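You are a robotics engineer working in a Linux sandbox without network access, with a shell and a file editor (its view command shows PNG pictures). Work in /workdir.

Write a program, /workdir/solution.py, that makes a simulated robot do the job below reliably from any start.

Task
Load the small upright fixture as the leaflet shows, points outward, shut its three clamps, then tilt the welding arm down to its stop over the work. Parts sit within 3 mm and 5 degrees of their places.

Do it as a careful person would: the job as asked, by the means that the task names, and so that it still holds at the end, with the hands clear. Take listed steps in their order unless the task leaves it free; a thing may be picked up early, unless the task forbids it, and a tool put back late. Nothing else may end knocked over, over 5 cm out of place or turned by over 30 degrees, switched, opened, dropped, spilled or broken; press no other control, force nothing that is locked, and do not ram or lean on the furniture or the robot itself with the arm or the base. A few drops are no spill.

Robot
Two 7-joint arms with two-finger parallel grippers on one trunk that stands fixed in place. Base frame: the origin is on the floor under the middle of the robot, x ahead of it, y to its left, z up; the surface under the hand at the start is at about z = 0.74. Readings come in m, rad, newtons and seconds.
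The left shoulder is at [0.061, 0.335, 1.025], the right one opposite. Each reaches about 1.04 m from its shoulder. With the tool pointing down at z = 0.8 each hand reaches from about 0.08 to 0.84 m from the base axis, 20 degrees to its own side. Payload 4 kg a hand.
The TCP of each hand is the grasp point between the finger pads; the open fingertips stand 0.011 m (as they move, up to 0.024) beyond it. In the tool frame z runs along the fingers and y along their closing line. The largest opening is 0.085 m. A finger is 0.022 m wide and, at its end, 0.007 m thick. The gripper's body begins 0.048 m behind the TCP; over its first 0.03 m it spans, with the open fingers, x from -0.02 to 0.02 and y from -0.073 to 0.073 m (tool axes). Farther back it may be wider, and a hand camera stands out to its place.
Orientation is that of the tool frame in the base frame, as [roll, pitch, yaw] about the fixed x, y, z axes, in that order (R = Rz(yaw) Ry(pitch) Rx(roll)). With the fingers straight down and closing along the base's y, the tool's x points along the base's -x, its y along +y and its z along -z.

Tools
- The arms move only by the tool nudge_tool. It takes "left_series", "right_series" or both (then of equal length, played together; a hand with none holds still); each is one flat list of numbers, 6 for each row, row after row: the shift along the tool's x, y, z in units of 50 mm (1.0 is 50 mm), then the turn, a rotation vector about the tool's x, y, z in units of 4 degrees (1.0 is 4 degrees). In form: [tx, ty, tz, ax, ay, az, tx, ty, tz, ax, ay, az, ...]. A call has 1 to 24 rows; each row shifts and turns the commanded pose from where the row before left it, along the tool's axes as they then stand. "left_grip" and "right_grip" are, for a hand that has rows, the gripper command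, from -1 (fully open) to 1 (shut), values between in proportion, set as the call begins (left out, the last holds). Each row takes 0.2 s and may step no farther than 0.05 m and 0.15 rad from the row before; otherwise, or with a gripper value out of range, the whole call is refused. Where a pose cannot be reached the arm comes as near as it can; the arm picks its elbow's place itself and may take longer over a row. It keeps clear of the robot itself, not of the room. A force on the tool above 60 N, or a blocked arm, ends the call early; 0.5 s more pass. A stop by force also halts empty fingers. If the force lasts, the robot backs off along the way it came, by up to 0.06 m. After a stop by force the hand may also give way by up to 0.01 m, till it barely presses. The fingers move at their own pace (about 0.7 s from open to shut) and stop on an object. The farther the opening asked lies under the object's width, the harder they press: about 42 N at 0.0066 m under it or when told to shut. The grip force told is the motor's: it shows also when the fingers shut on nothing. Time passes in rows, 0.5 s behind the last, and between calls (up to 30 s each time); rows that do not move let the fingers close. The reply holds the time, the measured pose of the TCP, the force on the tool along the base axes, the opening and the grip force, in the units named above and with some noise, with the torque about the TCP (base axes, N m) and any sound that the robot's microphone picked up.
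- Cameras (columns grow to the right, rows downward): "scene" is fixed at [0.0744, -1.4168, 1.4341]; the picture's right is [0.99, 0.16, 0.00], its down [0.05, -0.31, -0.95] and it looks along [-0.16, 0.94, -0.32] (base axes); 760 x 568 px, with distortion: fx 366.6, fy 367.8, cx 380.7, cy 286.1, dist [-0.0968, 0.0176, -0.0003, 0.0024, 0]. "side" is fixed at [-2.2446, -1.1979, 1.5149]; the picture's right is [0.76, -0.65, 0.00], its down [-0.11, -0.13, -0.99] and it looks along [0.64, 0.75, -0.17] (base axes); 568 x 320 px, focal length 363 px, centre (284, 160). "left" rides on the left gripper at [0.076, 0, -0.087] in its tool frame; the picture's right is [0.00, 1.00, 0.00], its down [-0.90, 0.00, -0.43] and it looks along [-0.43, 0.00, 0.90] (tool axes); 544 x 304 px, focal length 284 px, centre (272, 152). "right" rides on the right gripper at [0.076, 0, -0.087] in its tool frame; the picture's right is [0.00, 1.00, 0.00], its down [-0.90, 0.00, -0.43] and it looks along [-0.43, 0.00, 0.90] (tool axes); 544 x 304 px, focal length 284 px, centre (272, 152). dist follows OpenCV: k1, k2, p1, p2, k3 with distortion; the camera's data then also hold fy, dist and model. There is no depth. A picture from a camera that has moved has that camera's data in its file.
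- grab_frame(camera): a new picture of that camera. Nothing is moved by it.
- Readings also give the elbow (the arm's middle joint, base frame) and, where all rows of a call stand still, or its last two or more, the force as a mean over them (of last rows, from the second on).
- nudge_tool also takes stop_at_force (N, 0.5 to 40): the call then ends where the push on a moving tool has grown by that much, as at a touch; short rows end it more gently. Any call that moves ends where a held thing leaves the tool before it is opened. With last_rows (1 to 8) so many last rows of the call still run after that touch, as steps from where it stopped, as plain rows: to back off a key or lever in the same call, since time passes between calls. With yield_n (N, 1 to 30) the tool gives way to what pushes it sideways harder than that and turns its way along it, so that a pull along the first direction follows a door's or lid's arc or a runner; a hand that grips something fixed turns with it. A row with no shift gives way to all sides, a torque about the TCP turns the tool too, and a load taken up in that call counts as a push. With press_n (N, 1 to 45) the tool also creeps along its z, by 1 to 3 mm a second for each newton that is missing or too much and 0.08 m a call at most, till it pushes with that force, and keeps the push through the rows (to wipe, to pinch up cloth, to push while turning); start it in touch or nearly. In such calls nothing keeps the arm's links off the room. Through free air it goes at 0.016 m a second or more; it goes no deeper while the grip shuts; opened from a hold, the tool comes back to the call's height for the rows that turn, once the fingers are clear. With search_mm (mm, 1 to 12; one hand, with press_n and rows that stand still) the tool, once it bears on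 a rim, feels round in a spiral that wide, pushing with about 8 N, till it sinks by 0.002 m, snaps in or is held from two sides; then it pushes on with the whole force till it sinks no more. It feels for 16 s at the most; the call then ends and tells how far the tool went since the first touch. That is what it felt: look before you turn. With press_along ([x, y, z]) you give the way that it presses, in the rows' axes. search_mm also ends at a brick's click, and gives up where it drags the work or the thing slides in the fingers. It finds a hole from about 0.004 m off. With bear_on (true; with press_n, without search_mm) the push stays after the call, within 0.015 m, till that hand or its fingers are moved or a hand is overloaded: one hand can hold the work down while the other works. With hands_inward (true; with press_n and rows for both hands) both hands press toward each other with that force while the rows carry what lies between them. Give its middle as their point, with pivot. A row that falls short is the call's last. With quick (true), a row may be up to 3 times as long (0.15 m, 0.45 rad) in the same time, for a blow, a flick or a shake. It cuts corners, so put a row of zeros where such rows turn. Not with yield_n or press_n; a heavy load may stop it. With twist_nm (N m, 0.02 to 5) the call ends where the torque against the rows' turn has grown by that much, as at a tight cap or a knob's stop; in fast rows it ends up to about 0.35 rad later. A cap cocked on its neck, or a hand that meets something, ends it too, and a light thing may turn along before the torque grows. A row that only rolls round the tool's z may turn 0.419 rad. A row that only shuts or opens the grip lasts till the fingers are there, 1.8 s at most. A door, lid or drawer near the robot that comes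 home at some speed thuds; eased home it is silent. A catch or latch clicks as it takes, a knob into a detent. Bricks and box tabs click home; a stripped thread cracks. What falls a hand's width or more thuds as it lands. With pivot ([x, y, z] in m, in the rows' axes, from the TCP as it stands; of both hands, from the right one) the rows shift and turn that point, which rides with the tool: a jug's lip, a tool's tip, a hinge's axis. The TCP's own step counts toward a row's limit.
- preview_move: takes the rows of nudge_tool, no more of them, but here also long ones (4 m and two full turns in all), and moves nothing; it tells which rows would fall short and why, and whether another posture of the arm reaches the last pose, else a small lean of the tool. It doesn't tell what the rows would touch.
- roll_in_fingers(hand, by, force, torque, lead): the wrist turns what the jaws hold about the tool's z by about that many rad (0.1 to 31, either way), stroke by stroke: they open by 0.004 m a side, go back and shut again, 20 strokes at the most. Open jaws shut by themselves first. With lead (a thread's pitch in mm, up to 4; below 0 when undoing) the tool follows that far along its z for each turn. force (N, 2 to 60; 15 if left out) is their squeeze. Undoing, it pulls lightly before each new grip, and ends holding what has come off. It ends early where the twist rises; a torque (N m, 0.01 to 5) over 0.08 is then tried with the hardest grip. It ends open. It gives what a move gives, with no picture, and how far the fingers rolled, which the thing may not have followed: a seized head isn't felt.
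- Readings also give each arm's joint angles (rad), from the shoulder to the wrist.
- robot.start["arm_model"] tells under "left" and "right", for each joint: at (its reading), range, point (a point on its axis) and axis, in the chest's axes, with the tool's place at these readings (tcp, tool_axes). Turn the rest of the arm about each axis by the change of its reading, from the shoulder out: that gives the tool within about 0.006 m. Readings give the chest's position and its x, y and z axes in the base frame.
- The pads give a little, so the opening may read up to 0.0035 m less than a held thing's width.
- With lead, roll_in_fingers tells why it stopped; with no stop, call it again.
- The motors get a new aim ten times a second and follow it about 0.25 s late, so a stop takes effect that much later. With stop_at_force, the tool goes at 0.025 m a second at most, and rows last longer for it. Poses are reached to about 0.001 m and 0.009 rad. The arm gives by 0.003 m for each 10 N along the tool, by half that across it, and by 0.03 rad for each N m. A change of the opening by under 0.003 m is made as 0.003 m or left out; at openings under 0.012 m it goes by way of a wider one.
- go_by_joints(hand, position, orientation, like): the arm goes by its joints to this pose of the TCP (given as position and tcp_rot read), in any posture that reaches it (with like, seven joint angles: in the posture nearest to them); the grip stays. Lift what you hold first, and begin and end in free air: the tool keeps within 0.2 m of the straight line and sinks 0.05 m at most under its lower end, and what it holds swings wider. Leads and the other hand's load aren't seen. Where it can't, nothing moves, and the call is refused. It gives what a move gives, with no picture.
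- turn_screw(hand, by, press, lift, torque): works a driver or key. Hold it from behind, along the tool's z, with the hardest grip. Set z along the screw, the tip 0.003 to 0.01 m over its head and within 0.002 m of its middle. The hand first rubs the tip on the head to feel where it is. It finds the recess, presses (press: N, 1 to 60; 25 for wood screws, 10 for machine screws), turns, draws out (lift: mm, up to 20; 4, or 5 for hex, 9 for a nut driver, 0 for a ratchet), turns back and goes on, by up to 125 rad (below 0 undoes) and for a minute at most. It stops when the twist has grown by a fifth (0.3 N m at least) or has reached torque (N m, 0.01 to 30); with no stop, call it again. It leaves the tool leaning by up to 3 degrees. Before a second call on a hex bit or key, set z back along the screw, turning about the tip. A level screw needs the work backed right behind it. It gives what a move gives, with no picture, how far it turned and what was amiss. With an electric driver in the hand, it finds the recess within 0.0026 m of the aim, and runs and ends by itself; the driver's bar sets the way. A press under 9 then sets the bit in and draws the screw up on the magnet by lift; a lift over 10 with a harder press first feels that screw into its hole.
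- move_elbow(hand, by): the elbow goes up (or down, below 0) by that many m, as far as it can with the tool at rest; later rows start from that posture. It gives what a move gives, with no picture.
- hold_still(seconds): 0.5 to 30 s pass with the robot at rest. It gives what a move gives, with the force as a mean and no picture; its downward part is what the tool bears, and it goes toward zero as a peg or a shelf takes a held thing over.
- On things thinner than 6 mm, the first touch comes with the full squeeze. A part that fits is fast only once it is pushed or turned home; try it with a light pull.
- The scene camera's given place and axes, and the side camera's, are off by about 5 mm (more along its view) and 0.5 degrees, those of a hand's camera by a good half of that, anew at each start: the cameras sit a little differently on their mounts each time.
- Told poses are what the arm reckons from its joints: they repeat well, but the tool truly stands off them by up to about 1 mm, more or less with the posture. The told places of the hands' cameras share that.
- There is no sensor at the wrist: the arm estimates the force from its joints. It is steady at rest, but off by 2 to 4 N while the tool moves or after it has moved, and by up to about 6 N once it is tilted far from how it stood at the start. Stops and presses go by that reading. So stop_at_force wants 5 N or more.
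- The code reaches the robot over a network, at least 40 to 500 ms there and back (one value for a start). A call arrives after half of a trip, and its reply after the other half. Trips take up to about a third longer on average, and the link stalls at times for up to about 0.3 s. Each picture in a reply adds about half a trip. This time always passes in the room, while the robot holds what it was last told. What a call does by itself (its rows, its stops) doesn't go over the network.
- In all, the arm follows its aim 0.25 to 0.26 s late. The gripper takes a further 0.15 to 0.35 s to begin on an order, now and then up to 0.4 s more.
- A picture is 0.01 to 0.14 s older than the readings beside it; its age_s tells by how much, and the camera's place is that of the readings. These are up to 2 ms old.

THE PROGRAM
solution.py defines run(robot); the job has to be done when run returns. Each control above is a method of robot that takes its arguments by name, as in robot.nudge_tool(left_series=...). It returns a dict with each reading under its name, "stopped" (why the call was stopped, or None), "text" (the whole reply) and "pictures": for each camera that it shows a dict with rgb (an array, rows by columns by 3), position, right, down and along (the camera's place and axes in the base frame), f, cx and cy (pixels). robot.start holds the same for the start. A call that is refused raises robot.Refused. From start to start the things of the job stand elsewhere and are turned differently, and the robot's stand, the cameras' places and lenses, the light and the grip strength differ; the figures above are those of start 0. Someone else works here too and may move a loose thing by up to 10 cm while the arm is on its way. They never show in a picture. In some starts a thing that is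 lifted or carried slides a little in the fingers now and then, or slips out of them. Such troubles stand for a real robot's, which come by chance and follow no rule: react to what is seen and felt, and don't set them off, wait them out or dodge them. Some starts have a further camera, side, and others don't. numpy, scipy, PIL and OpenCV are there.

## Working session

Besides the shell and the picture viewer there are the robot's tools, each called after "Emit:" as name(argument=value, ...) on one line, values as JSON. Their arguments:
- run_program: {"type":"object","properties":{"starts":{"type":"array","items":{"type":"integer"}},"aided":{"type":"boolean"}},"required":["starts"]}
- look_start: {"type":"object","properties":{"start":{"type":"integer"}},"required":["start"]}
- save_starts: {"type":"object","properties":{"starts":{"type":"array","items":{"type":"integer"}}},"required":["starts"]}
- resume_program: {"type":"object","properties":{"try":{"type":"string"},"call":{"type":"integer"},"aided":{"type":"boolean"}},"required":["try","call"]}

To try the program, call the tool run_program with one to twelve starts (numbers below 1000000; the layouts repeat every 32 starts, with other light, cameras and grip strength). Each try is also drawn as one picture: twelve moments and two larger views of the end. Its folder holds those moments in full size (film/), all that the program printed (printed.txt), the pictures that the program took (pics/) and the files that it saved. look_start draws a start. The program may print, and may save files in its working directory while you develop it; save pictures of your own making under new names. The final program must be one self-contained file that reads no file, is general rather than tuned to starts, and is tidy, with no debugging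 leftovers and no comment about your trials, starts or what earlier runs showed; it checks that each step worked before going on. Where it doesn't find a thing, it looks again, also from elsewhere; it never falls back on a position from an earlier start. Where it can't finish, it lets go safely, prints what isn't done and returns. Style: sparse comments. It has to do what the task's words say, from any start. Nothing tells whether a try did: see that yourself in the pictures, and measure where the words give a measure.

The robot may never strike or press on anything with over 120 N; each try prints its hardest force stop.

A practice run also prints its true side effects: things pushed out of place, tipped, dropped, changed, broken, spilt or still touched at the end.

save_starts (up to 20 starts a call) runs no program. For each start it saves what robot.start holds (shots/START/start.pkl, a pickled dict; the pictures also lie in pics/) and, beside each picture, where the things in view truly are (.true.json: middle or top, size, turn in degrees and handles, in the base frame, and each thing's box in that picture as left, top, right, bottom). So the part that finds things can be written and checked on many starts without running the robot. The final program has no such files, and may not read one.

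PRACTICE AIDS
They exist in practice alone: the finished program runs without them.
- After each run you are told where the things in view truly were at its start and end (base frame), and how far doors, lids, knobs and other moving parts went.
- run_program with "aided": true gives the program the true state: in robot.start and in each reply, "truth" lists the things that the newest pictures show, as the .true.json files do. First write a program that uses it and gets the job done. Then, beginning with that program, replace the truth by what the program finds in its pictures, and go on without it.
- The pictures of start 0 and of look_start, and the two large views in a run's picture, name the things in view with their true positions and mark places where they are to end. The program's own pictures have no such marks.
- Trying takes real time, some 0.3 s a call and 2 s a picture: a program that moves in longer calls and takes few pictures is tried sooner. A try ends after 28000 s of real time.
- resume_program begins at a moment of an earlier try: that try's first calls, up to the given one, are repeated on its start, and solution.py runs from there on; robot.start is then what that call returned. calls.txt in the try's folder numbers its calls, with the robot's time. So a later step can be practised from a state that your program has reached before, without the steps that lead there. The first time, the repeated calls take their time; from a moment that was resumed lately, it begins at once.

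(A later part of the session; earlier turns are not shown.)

```bash
cd /workdir; for d in runs/024_*; do echo "== $d"; grep -E "^DROP|^part |^SETBACK" $d/printed.txt | tail -n +6 | sed -E 's/ +/ /g; s/\[ /[/g' | cut -c1-100; done 2>/dev/null | head -70; sed -i '/^_print = print/,$d' dev/tdrop.py
```

```text
== runs/024_start101
DROP foot [-86.1 -83.8 35.5] [0. -0. 90.]
part foot [-85.3 -84.2 0. ] [-0. -0. -0.5] ERR [-0.3 -0.2 0. -0.5 0. ]
DROP upright [107.1 244.9 31.3] [-0.3 -0.2 -89.5]
part upright [112.1 246.6 0.7] [-0.1 0.2 -84.3] ERR [0.3 0.3 0.6 3.7 0. ]
== runs/024_start102
DROP upright [-76.8 241.5 50.2] [-69.6 79.7 -87.8]
part upright [-76.9 241.7 12.5] [23.3 90. 1. ] ERR [-0.9 0.7 0.5 -0.4 90. ]
part upright [108.6 203.7 12.5] [-8.2 90. -38. ] ERR [-0.7 0. 0.5 0.2 90. ]
part upright [-17. 279.5 0.6] [0.1 -0. -62. ] ERR [1. 0.5 0.5 -1. 0. ]
DROP upright [-85.2 87.1 37.7] [0. -0.1 -0.4]
DROP cross tube [-25.6 14.7 220.3] [2. 18.4 -173.3]
== runs/024_start103
part upright [-42.4 230.6 12.5] [-0.4 90. -2.5] ERR [-1.5 1.2 0.5 -0.1 90. ]
part upright [60.4 233.4 12.5] [36.9 -90. -174.7] ERR [-1.5 0.1 0.5 -179.8 90. ]
DROP upright [-84.8 276.2 36. ] [-0.3 -0.3 -90.7]
part upright [-88.8 273. 0.9] [-0.2 0.2 -74.1] ERR [0.5 -0.2 0.8 0.9 0. ]
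DROP cross tube [-103.6 134. 82. ] [-2.7 10.8 164.9]
part cross tube [-96.5 131.6 10. ] [-0. 0. -169.9] ERR [-1.5 -1.4 -0. 0.1 0. ]
DROP cross tube [-97.2 131.5 83.2] [0.7 10.9 -175. ]
part cross tube [-102.1 156.8 10. ] [-0. 0. -157.4] ERR [-1.1 0.8 -0. -0.4 90. ]
== runs/024_start104
part foot [-48.5 -237.4 0. ] [-0. -0. 23.9] ERR [-0.8 0.7 0. -0.1 0. ]
part cross tube [-117.3 -0.3 10. ] [-0. 0. -167.2] ERR [-0.3 0.3 -0. -0.2 0. ]
== runs/024_start105
part foot [-87.3 -138.7 -0. ] [-0. -0. 4.4] ERR [-0.3 -0.7 -0. -0.6 0. ]
DROP foot [-86.9 -138.8 13.6] [-0. -0.2 5.6]
part foot [-87.2 -138.6 0. ] [-0. -0. 4.2] ERR [-0.2 -0.6 0. -0.8 0. ]
== runs/024_start106
part upright [-116. 260.4 12.5] [-74.5 90. -64.1] ERR [-0.6 0. 0.5 -0.6 90. ]
part upright [-25.7 282.6 -0.2] [0.4 0.3 29.3] ERR [1.1 0.4 -0.3 -0.7 0. ]
SETBACK the upright does not go home 
part cross tube [-49.7 233. 10. ] [-0. 0. -179.8] ERR [-0.7 -1. -0. 0.2 0. ]
== runs/024_start107
DROP foot [-95.2 81.5 50.2] [0.1 20.1 -0.1]
part foot [-66.7 85.3 11.7] [20.4 6.8 93.2] ERR [0. 0.7 1. -1.8 25. ]
DROP upright [-40.9 251.1 35.7] [0.2 0.1 -63.3]
part upright [-39.8 249.5 -0.7] [-0.4 0.2 -57.5] ERR [1. -0.5 -0.8 -2.5 0. ]
== runs/024_start108
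DROP upright [115.7 182.9 35.8] [0.2 0.2 -89.4]
part upright [112.5 181.9 0.2] [0. -0. -99.1] ERR [0.5 -0.1 0.1 -0.1 0. ]
DROP cross tube [-37.3 0.1 208.9] [-0.1 22.2 -180. ]
part cross tube [-12.1 0.1 79.5] [-0.3 -0.5 -8.2] ERR [-0.1 0.1 -0.5 -0.2 0. ]
SETBACK no way to move the cross tube on 
== runs/024_start109
DROP upright [115. 182. 36.8] [-0.5 0.2 -89.5]
part upright [106.8 182.3 1.3] [0.1 -0.2 -97.5] ERR [0.7 0.5 1.2 1.5 0. ]
part upright [104.4 180.9 0.1] [-0.1 -0.1 -173.6] ERR [0.6 -0.2 0. -2.6 0. ]
DROP upright [-51.5 272.9 23.2] [28.8 60.1 36.1]
part upright [-49.9 277.1 12.5] [-65.6 90. -59.4] ERR [-0.6 0.9 0.5 0.1 90. ]
DROP cross tube [-101.5 54.8 140.1] [-0.2 22.1 180. ]
== runs/024_start110
```

```bash
cd /workdir; f(){ grep -vE "hold_ |^   shot|^register|   cand|grab |go_by|   trial|   route|   swung|   fits|   hemmed|^clutter|^calibrate|searched" $1 | sed -E 's/ +/ /g; s/\[ /[/g; s/ \]/]/g'; }; f runs/024_start106/printed.txt | grep -B32 -A12 "SETBACK the upright does not" | grep -v "^ #" | cut -c1-110; echo; f runs/024_start108/printed.txt | grep -A22 "^part cross tube \[-12.1" | grep -v "^ #" | cut -c1-110
```

```text
lowered to 17.19
hold [0.21 0.02 -0.22] [0.09 0.25 0.02] ERR [1.7 1.5 -1.9 -0.2 4.]
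lowered to 17.14
hold [0.17 0.01 -0.2] [0.02 0.07 0.01] ERR [2.3 0.4 -1. 0.1 4.]
lowered to 17.16
hold [0.31 -0.01 -0.43] [-0.08 0.62 0.02] ERR [1.1 0.7 -1.4 -0.2 3.]
lowered to 17.34
hold [0.17 0.03 -0.19] [-0.01 0.07 0.02] ERR [0.5 0.3 -0.7 0. 4.]
load the left upright: the upright does not go home
SETBACK the upright does not go home 
 chain 10 [('left', array([-0., 76., 35.]), 4.5)]
PUT left upright left left upright 0 [-19.9 77.5 223.8] [-0.4 -30.9 0.] [-0.3 75.9 34.8] [-0. -0. 0.]
hold [-0.25 -0.1 0.2] [-0.04 0.68 0.03] ERR [0.2 0.9 -0.3 -0. 4.]
hold [0.15 0.02 -0.24] [0.04 -0.06 0.02] ERR [0.6 0.1 -0.4 0.2 4.]

part cross tube [-12.1 0.1 79.5] [-0.3 -0.5 -8.2] ERR [-0.1 0.1 -0.5 -0.2 0.]
locate cross tube [0.05 0.08 -0.19 0.77 -0.67 0.79] 0.84 90 [29, 20, 18, 25, 16, 15, 19, 30, -6, 9, 7] 0
[-12. 0.2 79.3] [0.5 -1.2 -7.4] ERR [-0. 0.2 -0.7 0.6 0.]
locate cross tube [-0.02 0.03 0.06 -0.16 -0.43 -0.18] 0.84 90 [31, 19, 18, 17, 25, 16, 30, 18, -6, 27, 17] 0
[-12. 0.2 79.4] [0.3 -1.6 -7.6] ERR [-0. 0.2 -0.6 0.4 0.]
load the cross tube: no way to move the cross tube on
SETBACK no way to move the cross tube on 
 chain 30 [('right', array([-13., 0., 81.]), 10.6)]
PICK cross tube right cross tube 0 [-21.9 -34.9 102.3] [13.6 0.3 -97.6] [-12.6 0. 81.4] [-0. -22. 0.
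locate cross tube [1.67 0.14 -0.07 -0.03 -0.11 -1.] 0.66 52 [8, 8, -2, 7, 8, 6, 8, 1, 4, 4, 0] 0
[-10.4 0.1 79.4] [0.3 -1.7 -8.6] ERR [1.6 0.1 -0.6 -0.6 0.]
locate cross tube [2.51 0.1 -0.07 -0.01 0.05 -0.27] 0.64 31 [4, -6, -7, -11, -11, -7, -11, -11, -6, -10, -
[-7.9 -0.1 79.4] [0.3 -1.7 -8.8] ERR [4.1 -0.1 -0.6 -0.8 0.]
```

```bash
cd /workdir; ls; ls dev dev/src; wc -l dev/src/*; grep -n "class Place" -A70 dev/src/70_handle.py
```

```text
dev
pics
runs
shots
solution.py
start0
dev:
base0.py
base1.py
build.py
carve.py
fake.py
fakeall.sh
fingfit.py
fit0.py
fix.pkl
fix2.pkl
fixfit.py
heights.py
hook.py
kin0.py
lay.py
lg.sh
lint.py
loads.py
mont.py
off.py
partfit.py
shots.py
show.py
slips.py
src
src_v1
src_v2
src_v3
src_v4
sub.py
t1.py
t2.py
t3.py
t4.py
t5.py
t6.py
t7.py
t8.py
tastray.py
tcal.py
tconfirm.py
tdrop.py
tend.py
tgraze.py
thold.py
thold2.py
tinsp.py
tloc.py
tmitre.py
tpad.py
tpad2.py
tplan.py
tpush.py
treloc.py
tri.py
troute.py
truthutil.py
tslip.py
tsurvey.py
ttube.py
ttube2.py
ttube3.py
tways.py
zoom.py

dev/src:
10_geom.py
20_model.py
25_parts.py
30_arm.py
40_see.py
50_plan.py
60_watch.py
65_look.py
70_handle.py
80_job.py
   178 dev/src/10_geom.py
   105 dev/src/20_model.py
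   140 dev/src/25_parts.py
   212 dev/src/30_arm.py
   250 dev/src/40_see.py
   341 dev/src/50_plan.py
   195 dev/src/60_watch.py
   236 dev/src/65_look.py
   445 dev/src/70_handle.py
   221 dev/src/80_job.py
  2323 total
4:class Place:
5-    """Where a part is to stand. It comes in by one of the ways, each a list of offsets, and is let go at one of
6-    the releases; both come with a cost. A place without a name is a spot on the bench."""
7-    name: str
8-    kind: Kind
9-    pose: np.ndarray
10-    ways: list
11-    releases: list
12-    slack: float = 30.  # how far above its release a part may bear on something
13-    play: float = 3.  # how far from its pose along x it may stand before it is clamped
14-    spread: float = 14.  # how far the fingers open
15-    lean: float = 95.  # how far the hand may lean from the vertical
16-    part: Part = None
17-
18-    def fault(self, pose):
19-        """The distance and the angle by which a part is off this place."""
20-        offset = carry(pose, self.kind.middle) - carry(self.pose, self.kind.middle)
21-        return offset, min(apart(pose @ s, self.pose)[1] for s in self.kind.symmetries)
22-
23-    def take(self, part):
24-        self.part, part.slot = part, self
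25-
26-    def holds(self, pose):
27-        offset, angle = self.fault(pose)
28-        return (np.abs(offset) < (self.play, 4, 3)).all() and angle < 6
29-
30-
31-def fixture_slots():
32-    feet, uprights = [], []
33-    for name, side in (('right', -1), ('left', 1)):
34-        nest = shift(0, side * NEST_Y, NEST_Z)
35-        slanted = [about(nest[:3, 3], turn(y=angle)) for angle in (20, 12)]
36-        ways = [(0, [shift(-65, side * 9, 18), shift(-2, side * 2.5, 8)]),
37-                (0.8, [shift(-60, side * 3, 22), shift(0, side, 9)]),
38-                (0.6, [shift(-75, side * 6, 20) @ slanted[0], shift(-25, side * 3, 9), shift(-2, side * 2, 8)]),
39-                (1.4, [shift(-85, side * 3, 12) @ slanted[1], shift(-55, side, 6), shift(0, side, 6)])]
40-        feet.append(Place(name + ' foot', FOOT, nest, ways, [(0, nest)], slack=1.9, spread=8))
41-        pose = shift(z=5) @ nest @ turn(z=90 - 90 * side)
42-        ways = [(0, [shift(x, side * 1.5, z) for x, z in ((-70, 1), (-58, 30), (-1.5, 30))])]
43-        releases = [(0, shift(-0.3, side * 0.7) @ pose)]
44-        uprights.append(Place(name + ' upright', UPRIGHT, pose, ways, releases, slack=6, play=5, lean=32))
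45-    # The hand only fits between the uprights leaning toward the robot, so the tube is set down on its near edge.
46-    releases = [(lean / 40 + abs(x + 7) / 10, shift(x, 0, 79) @ about((-8, 0, -8), turn(y=-lean)))
47-                for lean in (0, 6, 10, 14, 18, 22) for x in (-3, -5, -7, -9)]
48-    ways = [(0, [shift(z=155), shift(z=132)])]
49-    shelf = Place('cross tube', CROSS, shift(-1.6, 0, 79), ways, releases, slack=3, play=11, spread=6, lean=45)
50-    return [*feet, *uprights, shelf]
51-
52-
53-class Transfer(namedtuple('Transfer', 'arm grasp pick place release way route', defaults=[()])):
54-    """A part's move: the grasp in its frame, the tool's pose at the pick, and where and by which way it is let go."""
55-
56-    @property
57-    def path(self):
58-        return [offset @ self.release @ self.grasp for offset in (*self.way, np.eye(4))]
59-
60-    @property
61-    def approach(self):
62-        return [backed(self.pick, CLEAR), self.pick, shift(z=LIFT) @ self.pick]
63-
64-
65-LIFT = 15
66-Station = namedtuple('Station', 'place release way')
67-
68-
69-class Planner(Watch):
70-    """Chooses arms, grasps and spots on the bench that take a part to its slot, and the routes between them."""
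71-
72-    def __init__(self, robot):
73-        super().__init__(robot)
74-        self.failures = []
```

```bash
cd /workdir; cat dev/src/70_handle.py | sed -n 69,445p
```

```text
class Planner(Watch):
    """Chooses arms, grasps and spots on the bench that take a part to its slot, and the routes between them."""

    def __init__(self, robot):
        super().__init__(robot)
        self.failures = []

    def cramp(self, part, tools, steps, width, least):
        """The cost of the hand's nearness to other things over the steps(tools); infinite under the least clearance."""
        hand, obstacles, gap = hand_boxes(round(width)), self.obstacles([part])[:-1], np.full(len(tools), 12.)
        for poses in steps(tools):
            live = np.flatnonzero(gap > least)
            for batch in np.array_split(live, 1 + len(live) // 1000) if len(live) else ():
                boxes = poses[batch, None] @ hand
                fingers, body = lowest(boxes[:, :10]), lowest(boxes[:, 10:])
                gap[batch] = np.min([gap[batch], gaps(boxes, obstacles, 12), 12 * (fingers > 1), body - 8], 0)
        return np.where(gap > least, 3 / np.maximum(gap, least), np.inf)

    def stretch(self, tools, lean):
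        """A first guess at the cost of some tool poses, for each arm."""
        span = np.stack([arm.chain.span(inv(arm.base) @ tools) for arm in self.arms_in_use], -1)
        cost = np.maximum(0, 320 - span) / 60 + np.maximum(0, span - 660) / 80
        for k, arm in enumerate(self.arms_in_use):
            cost[..., k] += 0.2 * arm.parked + self.misgiving(arm, tools)
        able = (span > 258) & (span < 725) & (-tools[..., 2, 2, None] > np.cos(np.radians(lean)))
        return np.where(able, cost, np.inf)

    def misgiving(self, arm, tools):
        """The extra cost of poses near which something has failed before."""
        return sum(1.5 * (norm((tools - pose) * (60, 60, 60, 1), axis=(-2, -1)) < 20)
                   for other, pose in self.failures if other is arm)

    def picks(self, part, poses, grasps):
        """The costs, by pose, grasp and arm, of taking hold of a part."""
        def steps(tools):
            return tools, backed(tools, CLEAR / 2), backed(tools, CLEAR), shift(z=LIFT) @ tools

        tools = poses[:, None] @ grasps
        costs = self.stretch(tools, 68 if part.kind is FOOT else 53)
        able = np.isfinite(costs).any(2)
        costs[able] += self.cramp(part, tools[able], steps, part.kind.width + 14, 1.2)[:, None]
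        return costs

    def stance(self, part, grasps):
        """The pose in which a part is best taken hold of, and the costs of that.
        Fingers that close askew swivel a foot, and roll a lying tube onto an edge."""
        kind, poses = part.kind, [part.pose]
        axis = part.pose[:3, np.ptp(kind.points, axis=0).argmax()]
        if kind is FOOT:
            poses += [part.pose @ turn(z=angle) for angle in (-6, 6, -12, 12, -18, 18, -25, 25)]
        elif abs(axis[2]) < 0.3:
            poses += [shift(z=kind.width / 11) @ about(part.middle, turn(*angle * axis)) @ part.pose
                      for angle in (-12, 12)]
        costs = self.picks(part, np.array(poses), grasps)
        costs[1:] += 1.6 + np.arange(len(poses) - 1)[:, None, None] // 2 / 3
        best = costs.min((1, 2)).argmin()
        return poses[best], costs[best]

    def puts(self, part, place, grasps):
        """A place's stations and the costs, by station, grasp and arm, of putting a part there and drawing back."""
        more, releases = map(np.array, zip(*place.releases))
        tools = releases[:, None] @ grasps
        reach = self.stretch(tools, place.lean) + more[:, None, None]
        able, stations, costs = np.isfinite(reach).any(2), [], []
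        for cost, way in place.ways:
            offsets = dense([offset @ place.pose for offset in way] + [place.pose], 15, 5)[::-1] @ inv(place.pose)
            stations += [Station(place, release, way) for release in releases]
            costs.append(reach + cost)
            costs[-1][able] += self.cramp(part, tools[able], lambda t: (offset @ t for offset in offsets),
                                          part.kind.width + place.spread, 0.5)[:, None]
        return stations, np.concatenate(costs)

    def spots(self, part, goal):
        """The place made of free spots on the bench, on the way to a goal, at which a part can be set down."""
        kind, free = part.kind, self.free.astype(np.uint8)
        for b in np.concatenate([self.things([part]), self.clutter]):
            corners = np.stack(BENCH_GRID.index(carry(b, CORNERS))[::-1], 1).astype(np.int32)
            cv2.fillConvexPoly(free, cv2.convexHull(corners), 0)
        room, points = cv2.distanceTransform(free, cv2.DIST_L2, 3) * BENCH_GRID.cell, BENCH_GRID.points[::8, ::8]
        cost = np.maximum(0, 85 - room[::8, ::8]) / 40 + np.maximum(0, 135 - brink(points)) / 120
        order = cost + (roundabout(points, part.middle) + roundabout(points, goal - (100, 0, 0))) / 500
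        order[(room[::8, ::8] < 36) | (points[..., 0] > 190)] = np.inf
        rests = [max((rest @ s for rest in kind.rests for s in kind.symmetries),
                     key=lambda r: r[2, :3] @ part.pose[2, :3])]
        releases = []
        for _ in range(16):
            k = np.unravel_index(order.argmin(), order.shape)
            if np.isfinite(order[k]):
                poses = (shift(*points[k]) @ turn(z=yaw) @ rest for yaw in range(0, 360, 30)
                         for rest in rests + [np.eye(4)] * (kind is UPRIGHT))
                topple = np.maximum(0, 110 - brink(points[k])) / 40
                releases += [(cost[k] + topple * (kind is UPRIGHT and pose[2, 2] > 0.9), pose) for pose in poses
                             if room[BENCH_GRID.index(carry(pose, kind.points))].min() > 12]
            order[norm(points - points[k], axis=2) < 60] = np.inf
        if not releases:
            raise NoWay('no free spot on the bench')
        return Place('', kind, np.eye(4), [(0, [shift(z=38)])], releases)

    def plan(self, part, slot):
        """The first transfer on a part's way to its slot, with regrips if need be. Without a slot it is set aside."""
        kind, holder = part.kind, next((arm for arm in self.arms if arm.load is part), None)
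        costs, grasps = kind.every_grasp([(np.inf, inv(holder.hold))] if holder else [])
        if holder:
            pose, first = part.pose, np.full((len(grasps), len(self.arms_in_use)), np.inf)
            first[0, self.arms_in_use.index(holder)] = 0
        else:
            pose, first = self.stance(part, grasps)
            first += costs[:, None]
        some, cheapest = np.argsort(first.min(1))[:1 if holder else 20], partial(self.cheapest, part, pose)
        if not slot:
            aside = self.spots(part, part.middle)
            return cheapest(grasps[some], first[None, some], *self.puts(part, aside, grasps[some]))
        goals, last = self.puts(part, slot, grasps)
        turns, count = np.array(kind.symmetries), len(grasps) // len(kind.symmetries)
        twins = norm((inv(turns)[:, None] @ turns)[:, :, None] - turns, axis=(3, 4)).argmin(2)
        goals = [goal._replace(release=goal.release @ s) for s in inv(turns) for goal in goals]
        last = np.concatenate([last[:, np.add.outer(twin * count, range(count)).ravel()] for twin in twins])
        if direct := cheapest(grasps, first[None], goals, last, 30 if holder else 10):
            return direct
        some = np.unique(np.r_[some, np.argsort(last.min((0, 2)) + costs)[:30], np.argsort(costs)[:24]])
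        spots, middle = self.puts(part, self.spots(part, slot.pose[:3, 3]), grasps[some])
        picks = self.picks(part, np.array([spot.release for spot in spots]), grasps[some]) + costs[some, None]
        return cheapest(grasps[some], np.r_[picks, first[None, some]], spots + goals, np.r_[middle, last[:, some]])

    def hemmed_in(self, slot):
        """The loose parts of other kinds that the hand could hardly get at once a slot is filled."""
        loose = [part for part in self.parts if not part.slot and part.kind is not slot.kind]
        self.parts.append(Part(slot.kind, slot.pose))
        costs = [self.stance(part, part.kind.every_grasp()[1])[1].min() for part in loose]
        log('   hemmed', np.array(costs))  # DEV
        self.parts.pop()
        return [part for part, cost in zip(loose, costs) if cost > 1.8]

    def cheapest(self, part, pose, grasps, picks, stations, puts, bound=999):
        """The first transfer of the best chain, if that costs less than a bound. Spots come first both in picks and in
        stations; then follows the part's own pose in picks, and the goals in stations. Chains are tried out in the
        order of their guessed costs, and what one trial shows corrects the guesses for similar transfers."""
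        start, releases = len(picks) - 1, np.array([station.release for station in stations])
        poses, nodes = np.r_[releases[:start], [pose]], np.r_[np.arange(start), np.full(len(stations) - start, -1)]
        ends = np.array([carry(station.way[0] @ station.release, part.kind.middle) for station in stations])
        ahead, edges = np.where(nodes < 0, 0, np.inf), []
        for sources, count in ((range(start), 12), (range(start), 12), ([start], 2000)):
            known = ahead.copy()
            for k in sources:
                cosine = (releases[:, :3, :3] * poses[k, :3, :3]).sum((1, 2)) / 2 - 0.5
                turning = np.degrees(np.arccos(cosine.clip(-1, 1)))
                way = 3 + roundabout(ends, carry(poses[k], part.kind.middle)) / 350 + turning / 200
                guess = picks[k] + puts + way[:, None, None]
                for arm in range(picks.shape[2]):
                    total = (guess[..., arm] + known[:, None]).ravel()
                    best = np.argpartition(total, min(count, total.size - 1))[:count]
                    edges += [(k, *divmod(n, len(grasps)), arm, guess[..., arm].flat[n])
                              for n in best if np.isfinite(total[n])]
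                    if k < start:
                        ahead[k] = min(ahead[k], total.min())
        if not edges:
            return None
        *indices, cost = np.unique(edges, axis=0).T
        source, station, grasp, arm = np.array(indices, int)
        target, stage, trials, effort = nodes[station], np.zeros(len(cost), int), {}, 0
        traits = [(tools[:, :3, [0, 2, 3]] * (1, 1.6, 1 / 130)).reshape(-1, 9)
                  for tools in (poses[source] @ grasps[grasp], releases[station] @ grasps[grasp])]
        while effort < 700:
            doubted, to_go = cost + (2 - stage) * effort / 120, np.r_[np.full(start + 1, np.inf), 0]
            for _ in range(4):
                np.minimum.at(to_go, source, doubted + to_go[target])
            if to_go[start] > bound:
                break
            chain = []
            while not chain or target[chain[-1]] >= 0:
                onward = source == (target[chain[-1]] if chain else start)
                chain.append(np.where(onward, doubted + to_go[target], np.inf).argmin())
            e = min(chain[::-1], key=lambda e: stage[e])
            if stage[e] == 2:
                log('   chain', effort, [(trials[e].arm.name, trials[e].release[:3, 3].round(), cost[e].round(1)) for e in chain])  # DEV
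                return trials[chain[0]]
            held = source[e] == start and self.arms_in_use[arm[e]].load is part
            if stage[e] == 0:
                trials[e] = Transfer(self.arms_in_use[arm[e]], grasps[grasp[e]], poses[source[e]] @ grasps[grasp[e]],
                                     *stations[station[e]])
                surprise, causes = self.try_postures(trials[e], held)
            else:
                trials[e], surprise = self.try_route(part, trials[e], held)
                causes = (0, 1)
            log('   trial', stage[e], trials[e].arm.name, pp(trials[e].pick @ inv(DOWN)), pp(trials[e].path[-1] @ inv(DOWN)), cost[e].round(1), round(surprise, 1), causes)  # DEV
            likeness = np.exp(-sum(((traits[k] - traits[k][e]) ** 2).sum(1) for k in causes))
            likeness *= (arm == arm[e]) & (stage <= stage[e])
            cost = np.maximum(1, cost + likeness * min(surprise, 4) / 2)
            cost[e] += surprise - min(surprise, 4) / 2
            effort += 1 + stage[e] * (8 if surprise < np.inf else 24)
            stage[e] += 1
        return None

    def least_strain(self, arm, path, from_here=False):
        if from_here:
            return self.strain(arm, arm.joints[None], dense(path, 45, 10), self.surroundings(arm))[0][0]
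        postures = self.postures(arm, path, planning=True)
        return postures[0][0] if postures else np.inf

    def try_postures(self, transfer, held):
        """How much more awkward than usual a transfer is for the arm, and at which of its ends."""
        arm, path = transfer.arm, transfer.path
        apiece = 0 if held else self.least_strain(arm, transfer.approach), self.least_strain(arm, path)
        if max(apiece) == np.inf:
            return np.inf, [np.argmax(apiece)]
        lattice = Lattice(shift(z=30) @ transfer.pick, path[0], np.zeros(3), (0, 0, 1))
        in_one = (self.least_strain(arm, [transfer.pick, *lattice.sketch(turned), *path], held) + k
                  for k, turned in enumerate(lattice.turns))
        return next((total for total in in_one if total < 4 + max(apiece)), 4 + max(apiece)) - 0.7, (0, 1)

    def accessible(self, part, transfer):
        """Whether the open hand can come in from free air to a transfer's pick."""
        arm, lying = transfer.arm, transfer.pick @ inv(transfer.grasp) @ part.kind.boxes
        obstacles = np.r_[self.surroundings(arm, True, [part]), lying]
        return any(any(self.exits(arm, q, transfer.approach[0], obstacles, hand_boxes(part.kind.width + 14)))
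                   for _, q in self.postures(arm, transfer.approach, planning=True)[:2])

    def try_route(self, part, transfer, held):
        """A transfer with its route, and how much worse than usual that is."""
        arm, start = transfer.arm, transfer.pick if held else transfer.approach[-1]
        q = [arm.joints] if held else [q for _, q in self.postures(arm, transfer.approach[::-1], planning=True)]
        if not held and not self.accessible(part, transfer):
            return transfer, np.inf
        route = q and self.route(arm, np.array(q), start, transfer.path, part, inv(transfer.grasp), planning=True)
        if not route:
            return transfer, np.inf
        usual = 0.5 + roundabout(start[:3, 3], transfer.path[0][:3, 3]) / 200 + transfer.path[0][2, 3] / 120
        return transfer._replace(route=route.poses), (route.cost - usual) / 2


def squared(hold):
    """A part's pose in the hand once the pads have centred it and turned its nearest face to them."""
    axis = hold[:3, np.abs(hold[1, :3]).argmax()]
    spin = np.degrees(np.cross(axis * np.sign(axis[1]), (0, 1, 0)))
    hold = about(PADS, turn(*spin)) @ hold
    return shift(y=-hold[1, 3]) @ hold


class Handler(Planner):
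    """Picks and places."""

    def pick(self, part, plan):
        """Takes hold of a part, unless it turns out to lie otherwise than the plan assumes."""
        arm, kind, reach = plan.arm, part.kind, inv(part.pose) @ plan.pick
        self.inspect(arm, part, plan.pick, [*plan.approach, *plan.route, *plan.path])
        distance, angle = apart(plan.pick, part.pose @ reach)
        if distance > 6 or angle > 5:
            return
        arm.grip(kind.width + 14)
        self.travel(arm, plan._replace(pick=part.pose @ reach).approach, [*plan.route, *plan.path])
        self.tag = 'confirm ' + kind.name  # DEV
        if self.locate(part, [self.snap(arm)], 6, glimpse=True) < 0.7 and not part.examined:
            self.draw_back()
            return self.examine(part)
        lying, tool = part.pose, part.pose @ reach
        arm.go([backed(tool, 12)], step=5, touch=10)
        arm.go([backed(tool, 4)], step=3, touch=8, trim=True)
        arm.move([tool], step=2, touch=8, trim=True)
        if apart(arm.tool, tool)[0] > 3:
            raise Setback('the fingers met something')
        arm.grip(0)
        if abs(arm.width - kind.width + 1) > 3:
            raise Lost(part, 'was not between the fingers')
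        arm.load, arm.hold, arm.down = part, squared(inv(arm.tool) @ tool @ inv(plan.grasp)), -arm.tool[2, :3]
        rest = arm.tool @ arm.hold
        arm.go([shift(z=LIFT) @ arm.tool], step=5, touch=20)
        self.check_hold(arm)
        slide, pivot = apart(inv(arm.hold) @ shift(*PADS), plan.grasp @ shift(*PADS))
        if slide > 7.5 or pivot > 9:
            self.lower(arm, rest)
            self.let_go(arm, lying, 14)
            arm.go([backed(arm.tool, CLEAR)], step=5, touch=12)

    def lower(self, arm, release, slack=0.):
        """Lowers the load until it bears on something; returns how far above its release that is."""
        tool, height = release @ inv(arm.hold), arm.load.middle[2] - carry(release, arm.load.kind.middle)[2]
        arm.go([shift(z=height) @ tool], step=3, touch=10)
        stops = [z for z in (height - 4, height - 9, 12, 6) if 5 < z < height - 3]
        for z in sorted(stops, reverse=True) + [-3, -8, -14]:
            for _ in range(3):
                before = arm.tool[2, 3]
                trouble = arm.move([shift(z=z) @ tool], step=2 if before - tool[2, 3] < 45 else 4, touch=7, trim=True)
                arm.mind_load()
                height = arm.tool[2, 3] - tool[2, 3]
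                if not trouble or height < slack or before - arm.tool[2, 3] < 0.7:
                    break
            if trouble:
                log('lowered to', round(height, 2))  # DEV
                return height
        arm.hold = inv(tool) @ shift(z=10) @ release
        raise Setback('nothing bears the part')

    @staticmethod
    def let_go(arm, release, spread):
        part, arm.load = arm.load, None
        part.examined = False
        part.pose = shift(*(part.middle - carry(release, part.kind.middle))[:2]) @ release
        arm.grip(part.kind.width + spread)

    def drop_off(self):
        """Sets a load down right where it is."""
        for arm in self.arms:
            if part := arm.load:
                arm.move([shift(z=-5 - lowest(part.boxes())) @ arm.tool], step=3, touch=7)
                self.let_go(arm, part.pose, 14)
                raise Lost(part, 'had to be set down')

    def refitted(self, plan):
        """The plan for the hold as it now is, if the hand still fits."""
        arm, place = plan.arm, plan.place
        route = [arm.tool, *(pose @ inv(arm.hold @ plan.grasp) for pose in plan.route[1:])]
        plan = plan._replace(grasp=inv(arm.hold), route=route)
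        same_way = replace(place, ways=[(0, plan.way)], releases=[(0, plan.release)])
        return plan if np.isfinite(self.puts(arm.load, same_way, plan.grasp[None])[1]).any() else None

    def passable(self, plan):
        """Whether the arm, as it now stands with its load, can go a plan's route and path."""
        arm = plan.arm
        gap = gaps(dense(plan.route, 10, 3)[:, None] @ arm.boxes(), self.surroundings(arm), 9)
        clear = gap.min() > min(3, gap[0] - 1, gap[-1] - 1)
        return clear and self.least_strain(arm, [*plan.route, *plan.path], from_here=True) < np.inf

    def put(self, plan):
        """Brings the load to its place and lets go, unless it has slid so far that the plan no longer holds."""
        arm, place, part = plan.arm, plan.place, plan.arm.load
        self.drive(arm, plan.route)
        for k in range(len(plan.way)):
            if k:
                arm.go([plan.path[k]], step=5, touch=10)
            if 0 < k < len(plan.way) - 1 and arm.dangling:
                continue
            self.check_hold(arm)
            if (plan := self.refitted(plan)) is None:
                return
            if apart(arm.tool, plan.path[k])[0] > 2:
                arm.go([plan.path[k]], step=4, touch=10)
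        for x, y in [(0, 0), (0, 0), (0, 1.3), (0, -1.3), (1.3, 0), (-1.3, 0)]:
            height = self.lower(arm, shift(x, y) @ plan.release, place.slack * bool(place.name))
            if height < place.slack:
                break
            if not place.name:  # it bears on the bench, so it has slid that far
                arm.hold = inv(arm.tool) @ shift(z=-height) @ part.pose
            arm.go([shift(z=12) @ arm.tool], step=4)
            self.check_hold(arm)
        else:
            arm.go([plan.way[-1] @ plan.release @ inv(arm.hold)], step=5, touch=15)
            raise Setback(f'the {part.kind.name} does not go home')
        self.let_go(arm, plan.release, place.spread)
        if place.name:
            place.take(part)
        arm.go([offset @ arm.tool for offset in plan.way[::-1]], step=5, touch=12)
        if place.name:
            self.settle(arm, place)

    def settle(self, arm, slot):
        """Checks how a part stands in its slot after it was let go."""
        self.tag = 'settle ' + slot.kind.name  # DEV
        slot.part.pose = shift(*(slot.part.middle - carry(slot.pose, slot.kind.middle))[:2]) @ slot.pose
        self.check_slot(slot, [self.snap(arm)], glimpse=True)

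    def sits(self, slot, views, glimpse=False):
        """Whether a slot's part sits right. If the views leave a doubt, a closer look from two sides decides."""
        part, expected = slot.part, slot.part.pose
        with suppress(Lost):
            self.locate(part, views, 4, tilt=1, shade=0.7, glimpse=glimpse)
            log('slot', slot.name, *slot.fault(part.pose))  # DEV
            if slot.holds(part.pose):
                return True
        part.pose = expected
        self.examine(part)
        log('slot again', slot.name, *slot.fault(part.pose))  # DEV
        return slot.holds(part.pose)

    def check_slot(self, slot, views, glimpse=False):
        if not self.sits(slot, views, glimpse):
            slot.part.slot = slot.part = None
            raise Setback(f'the {slot.name} does not sit right')
```

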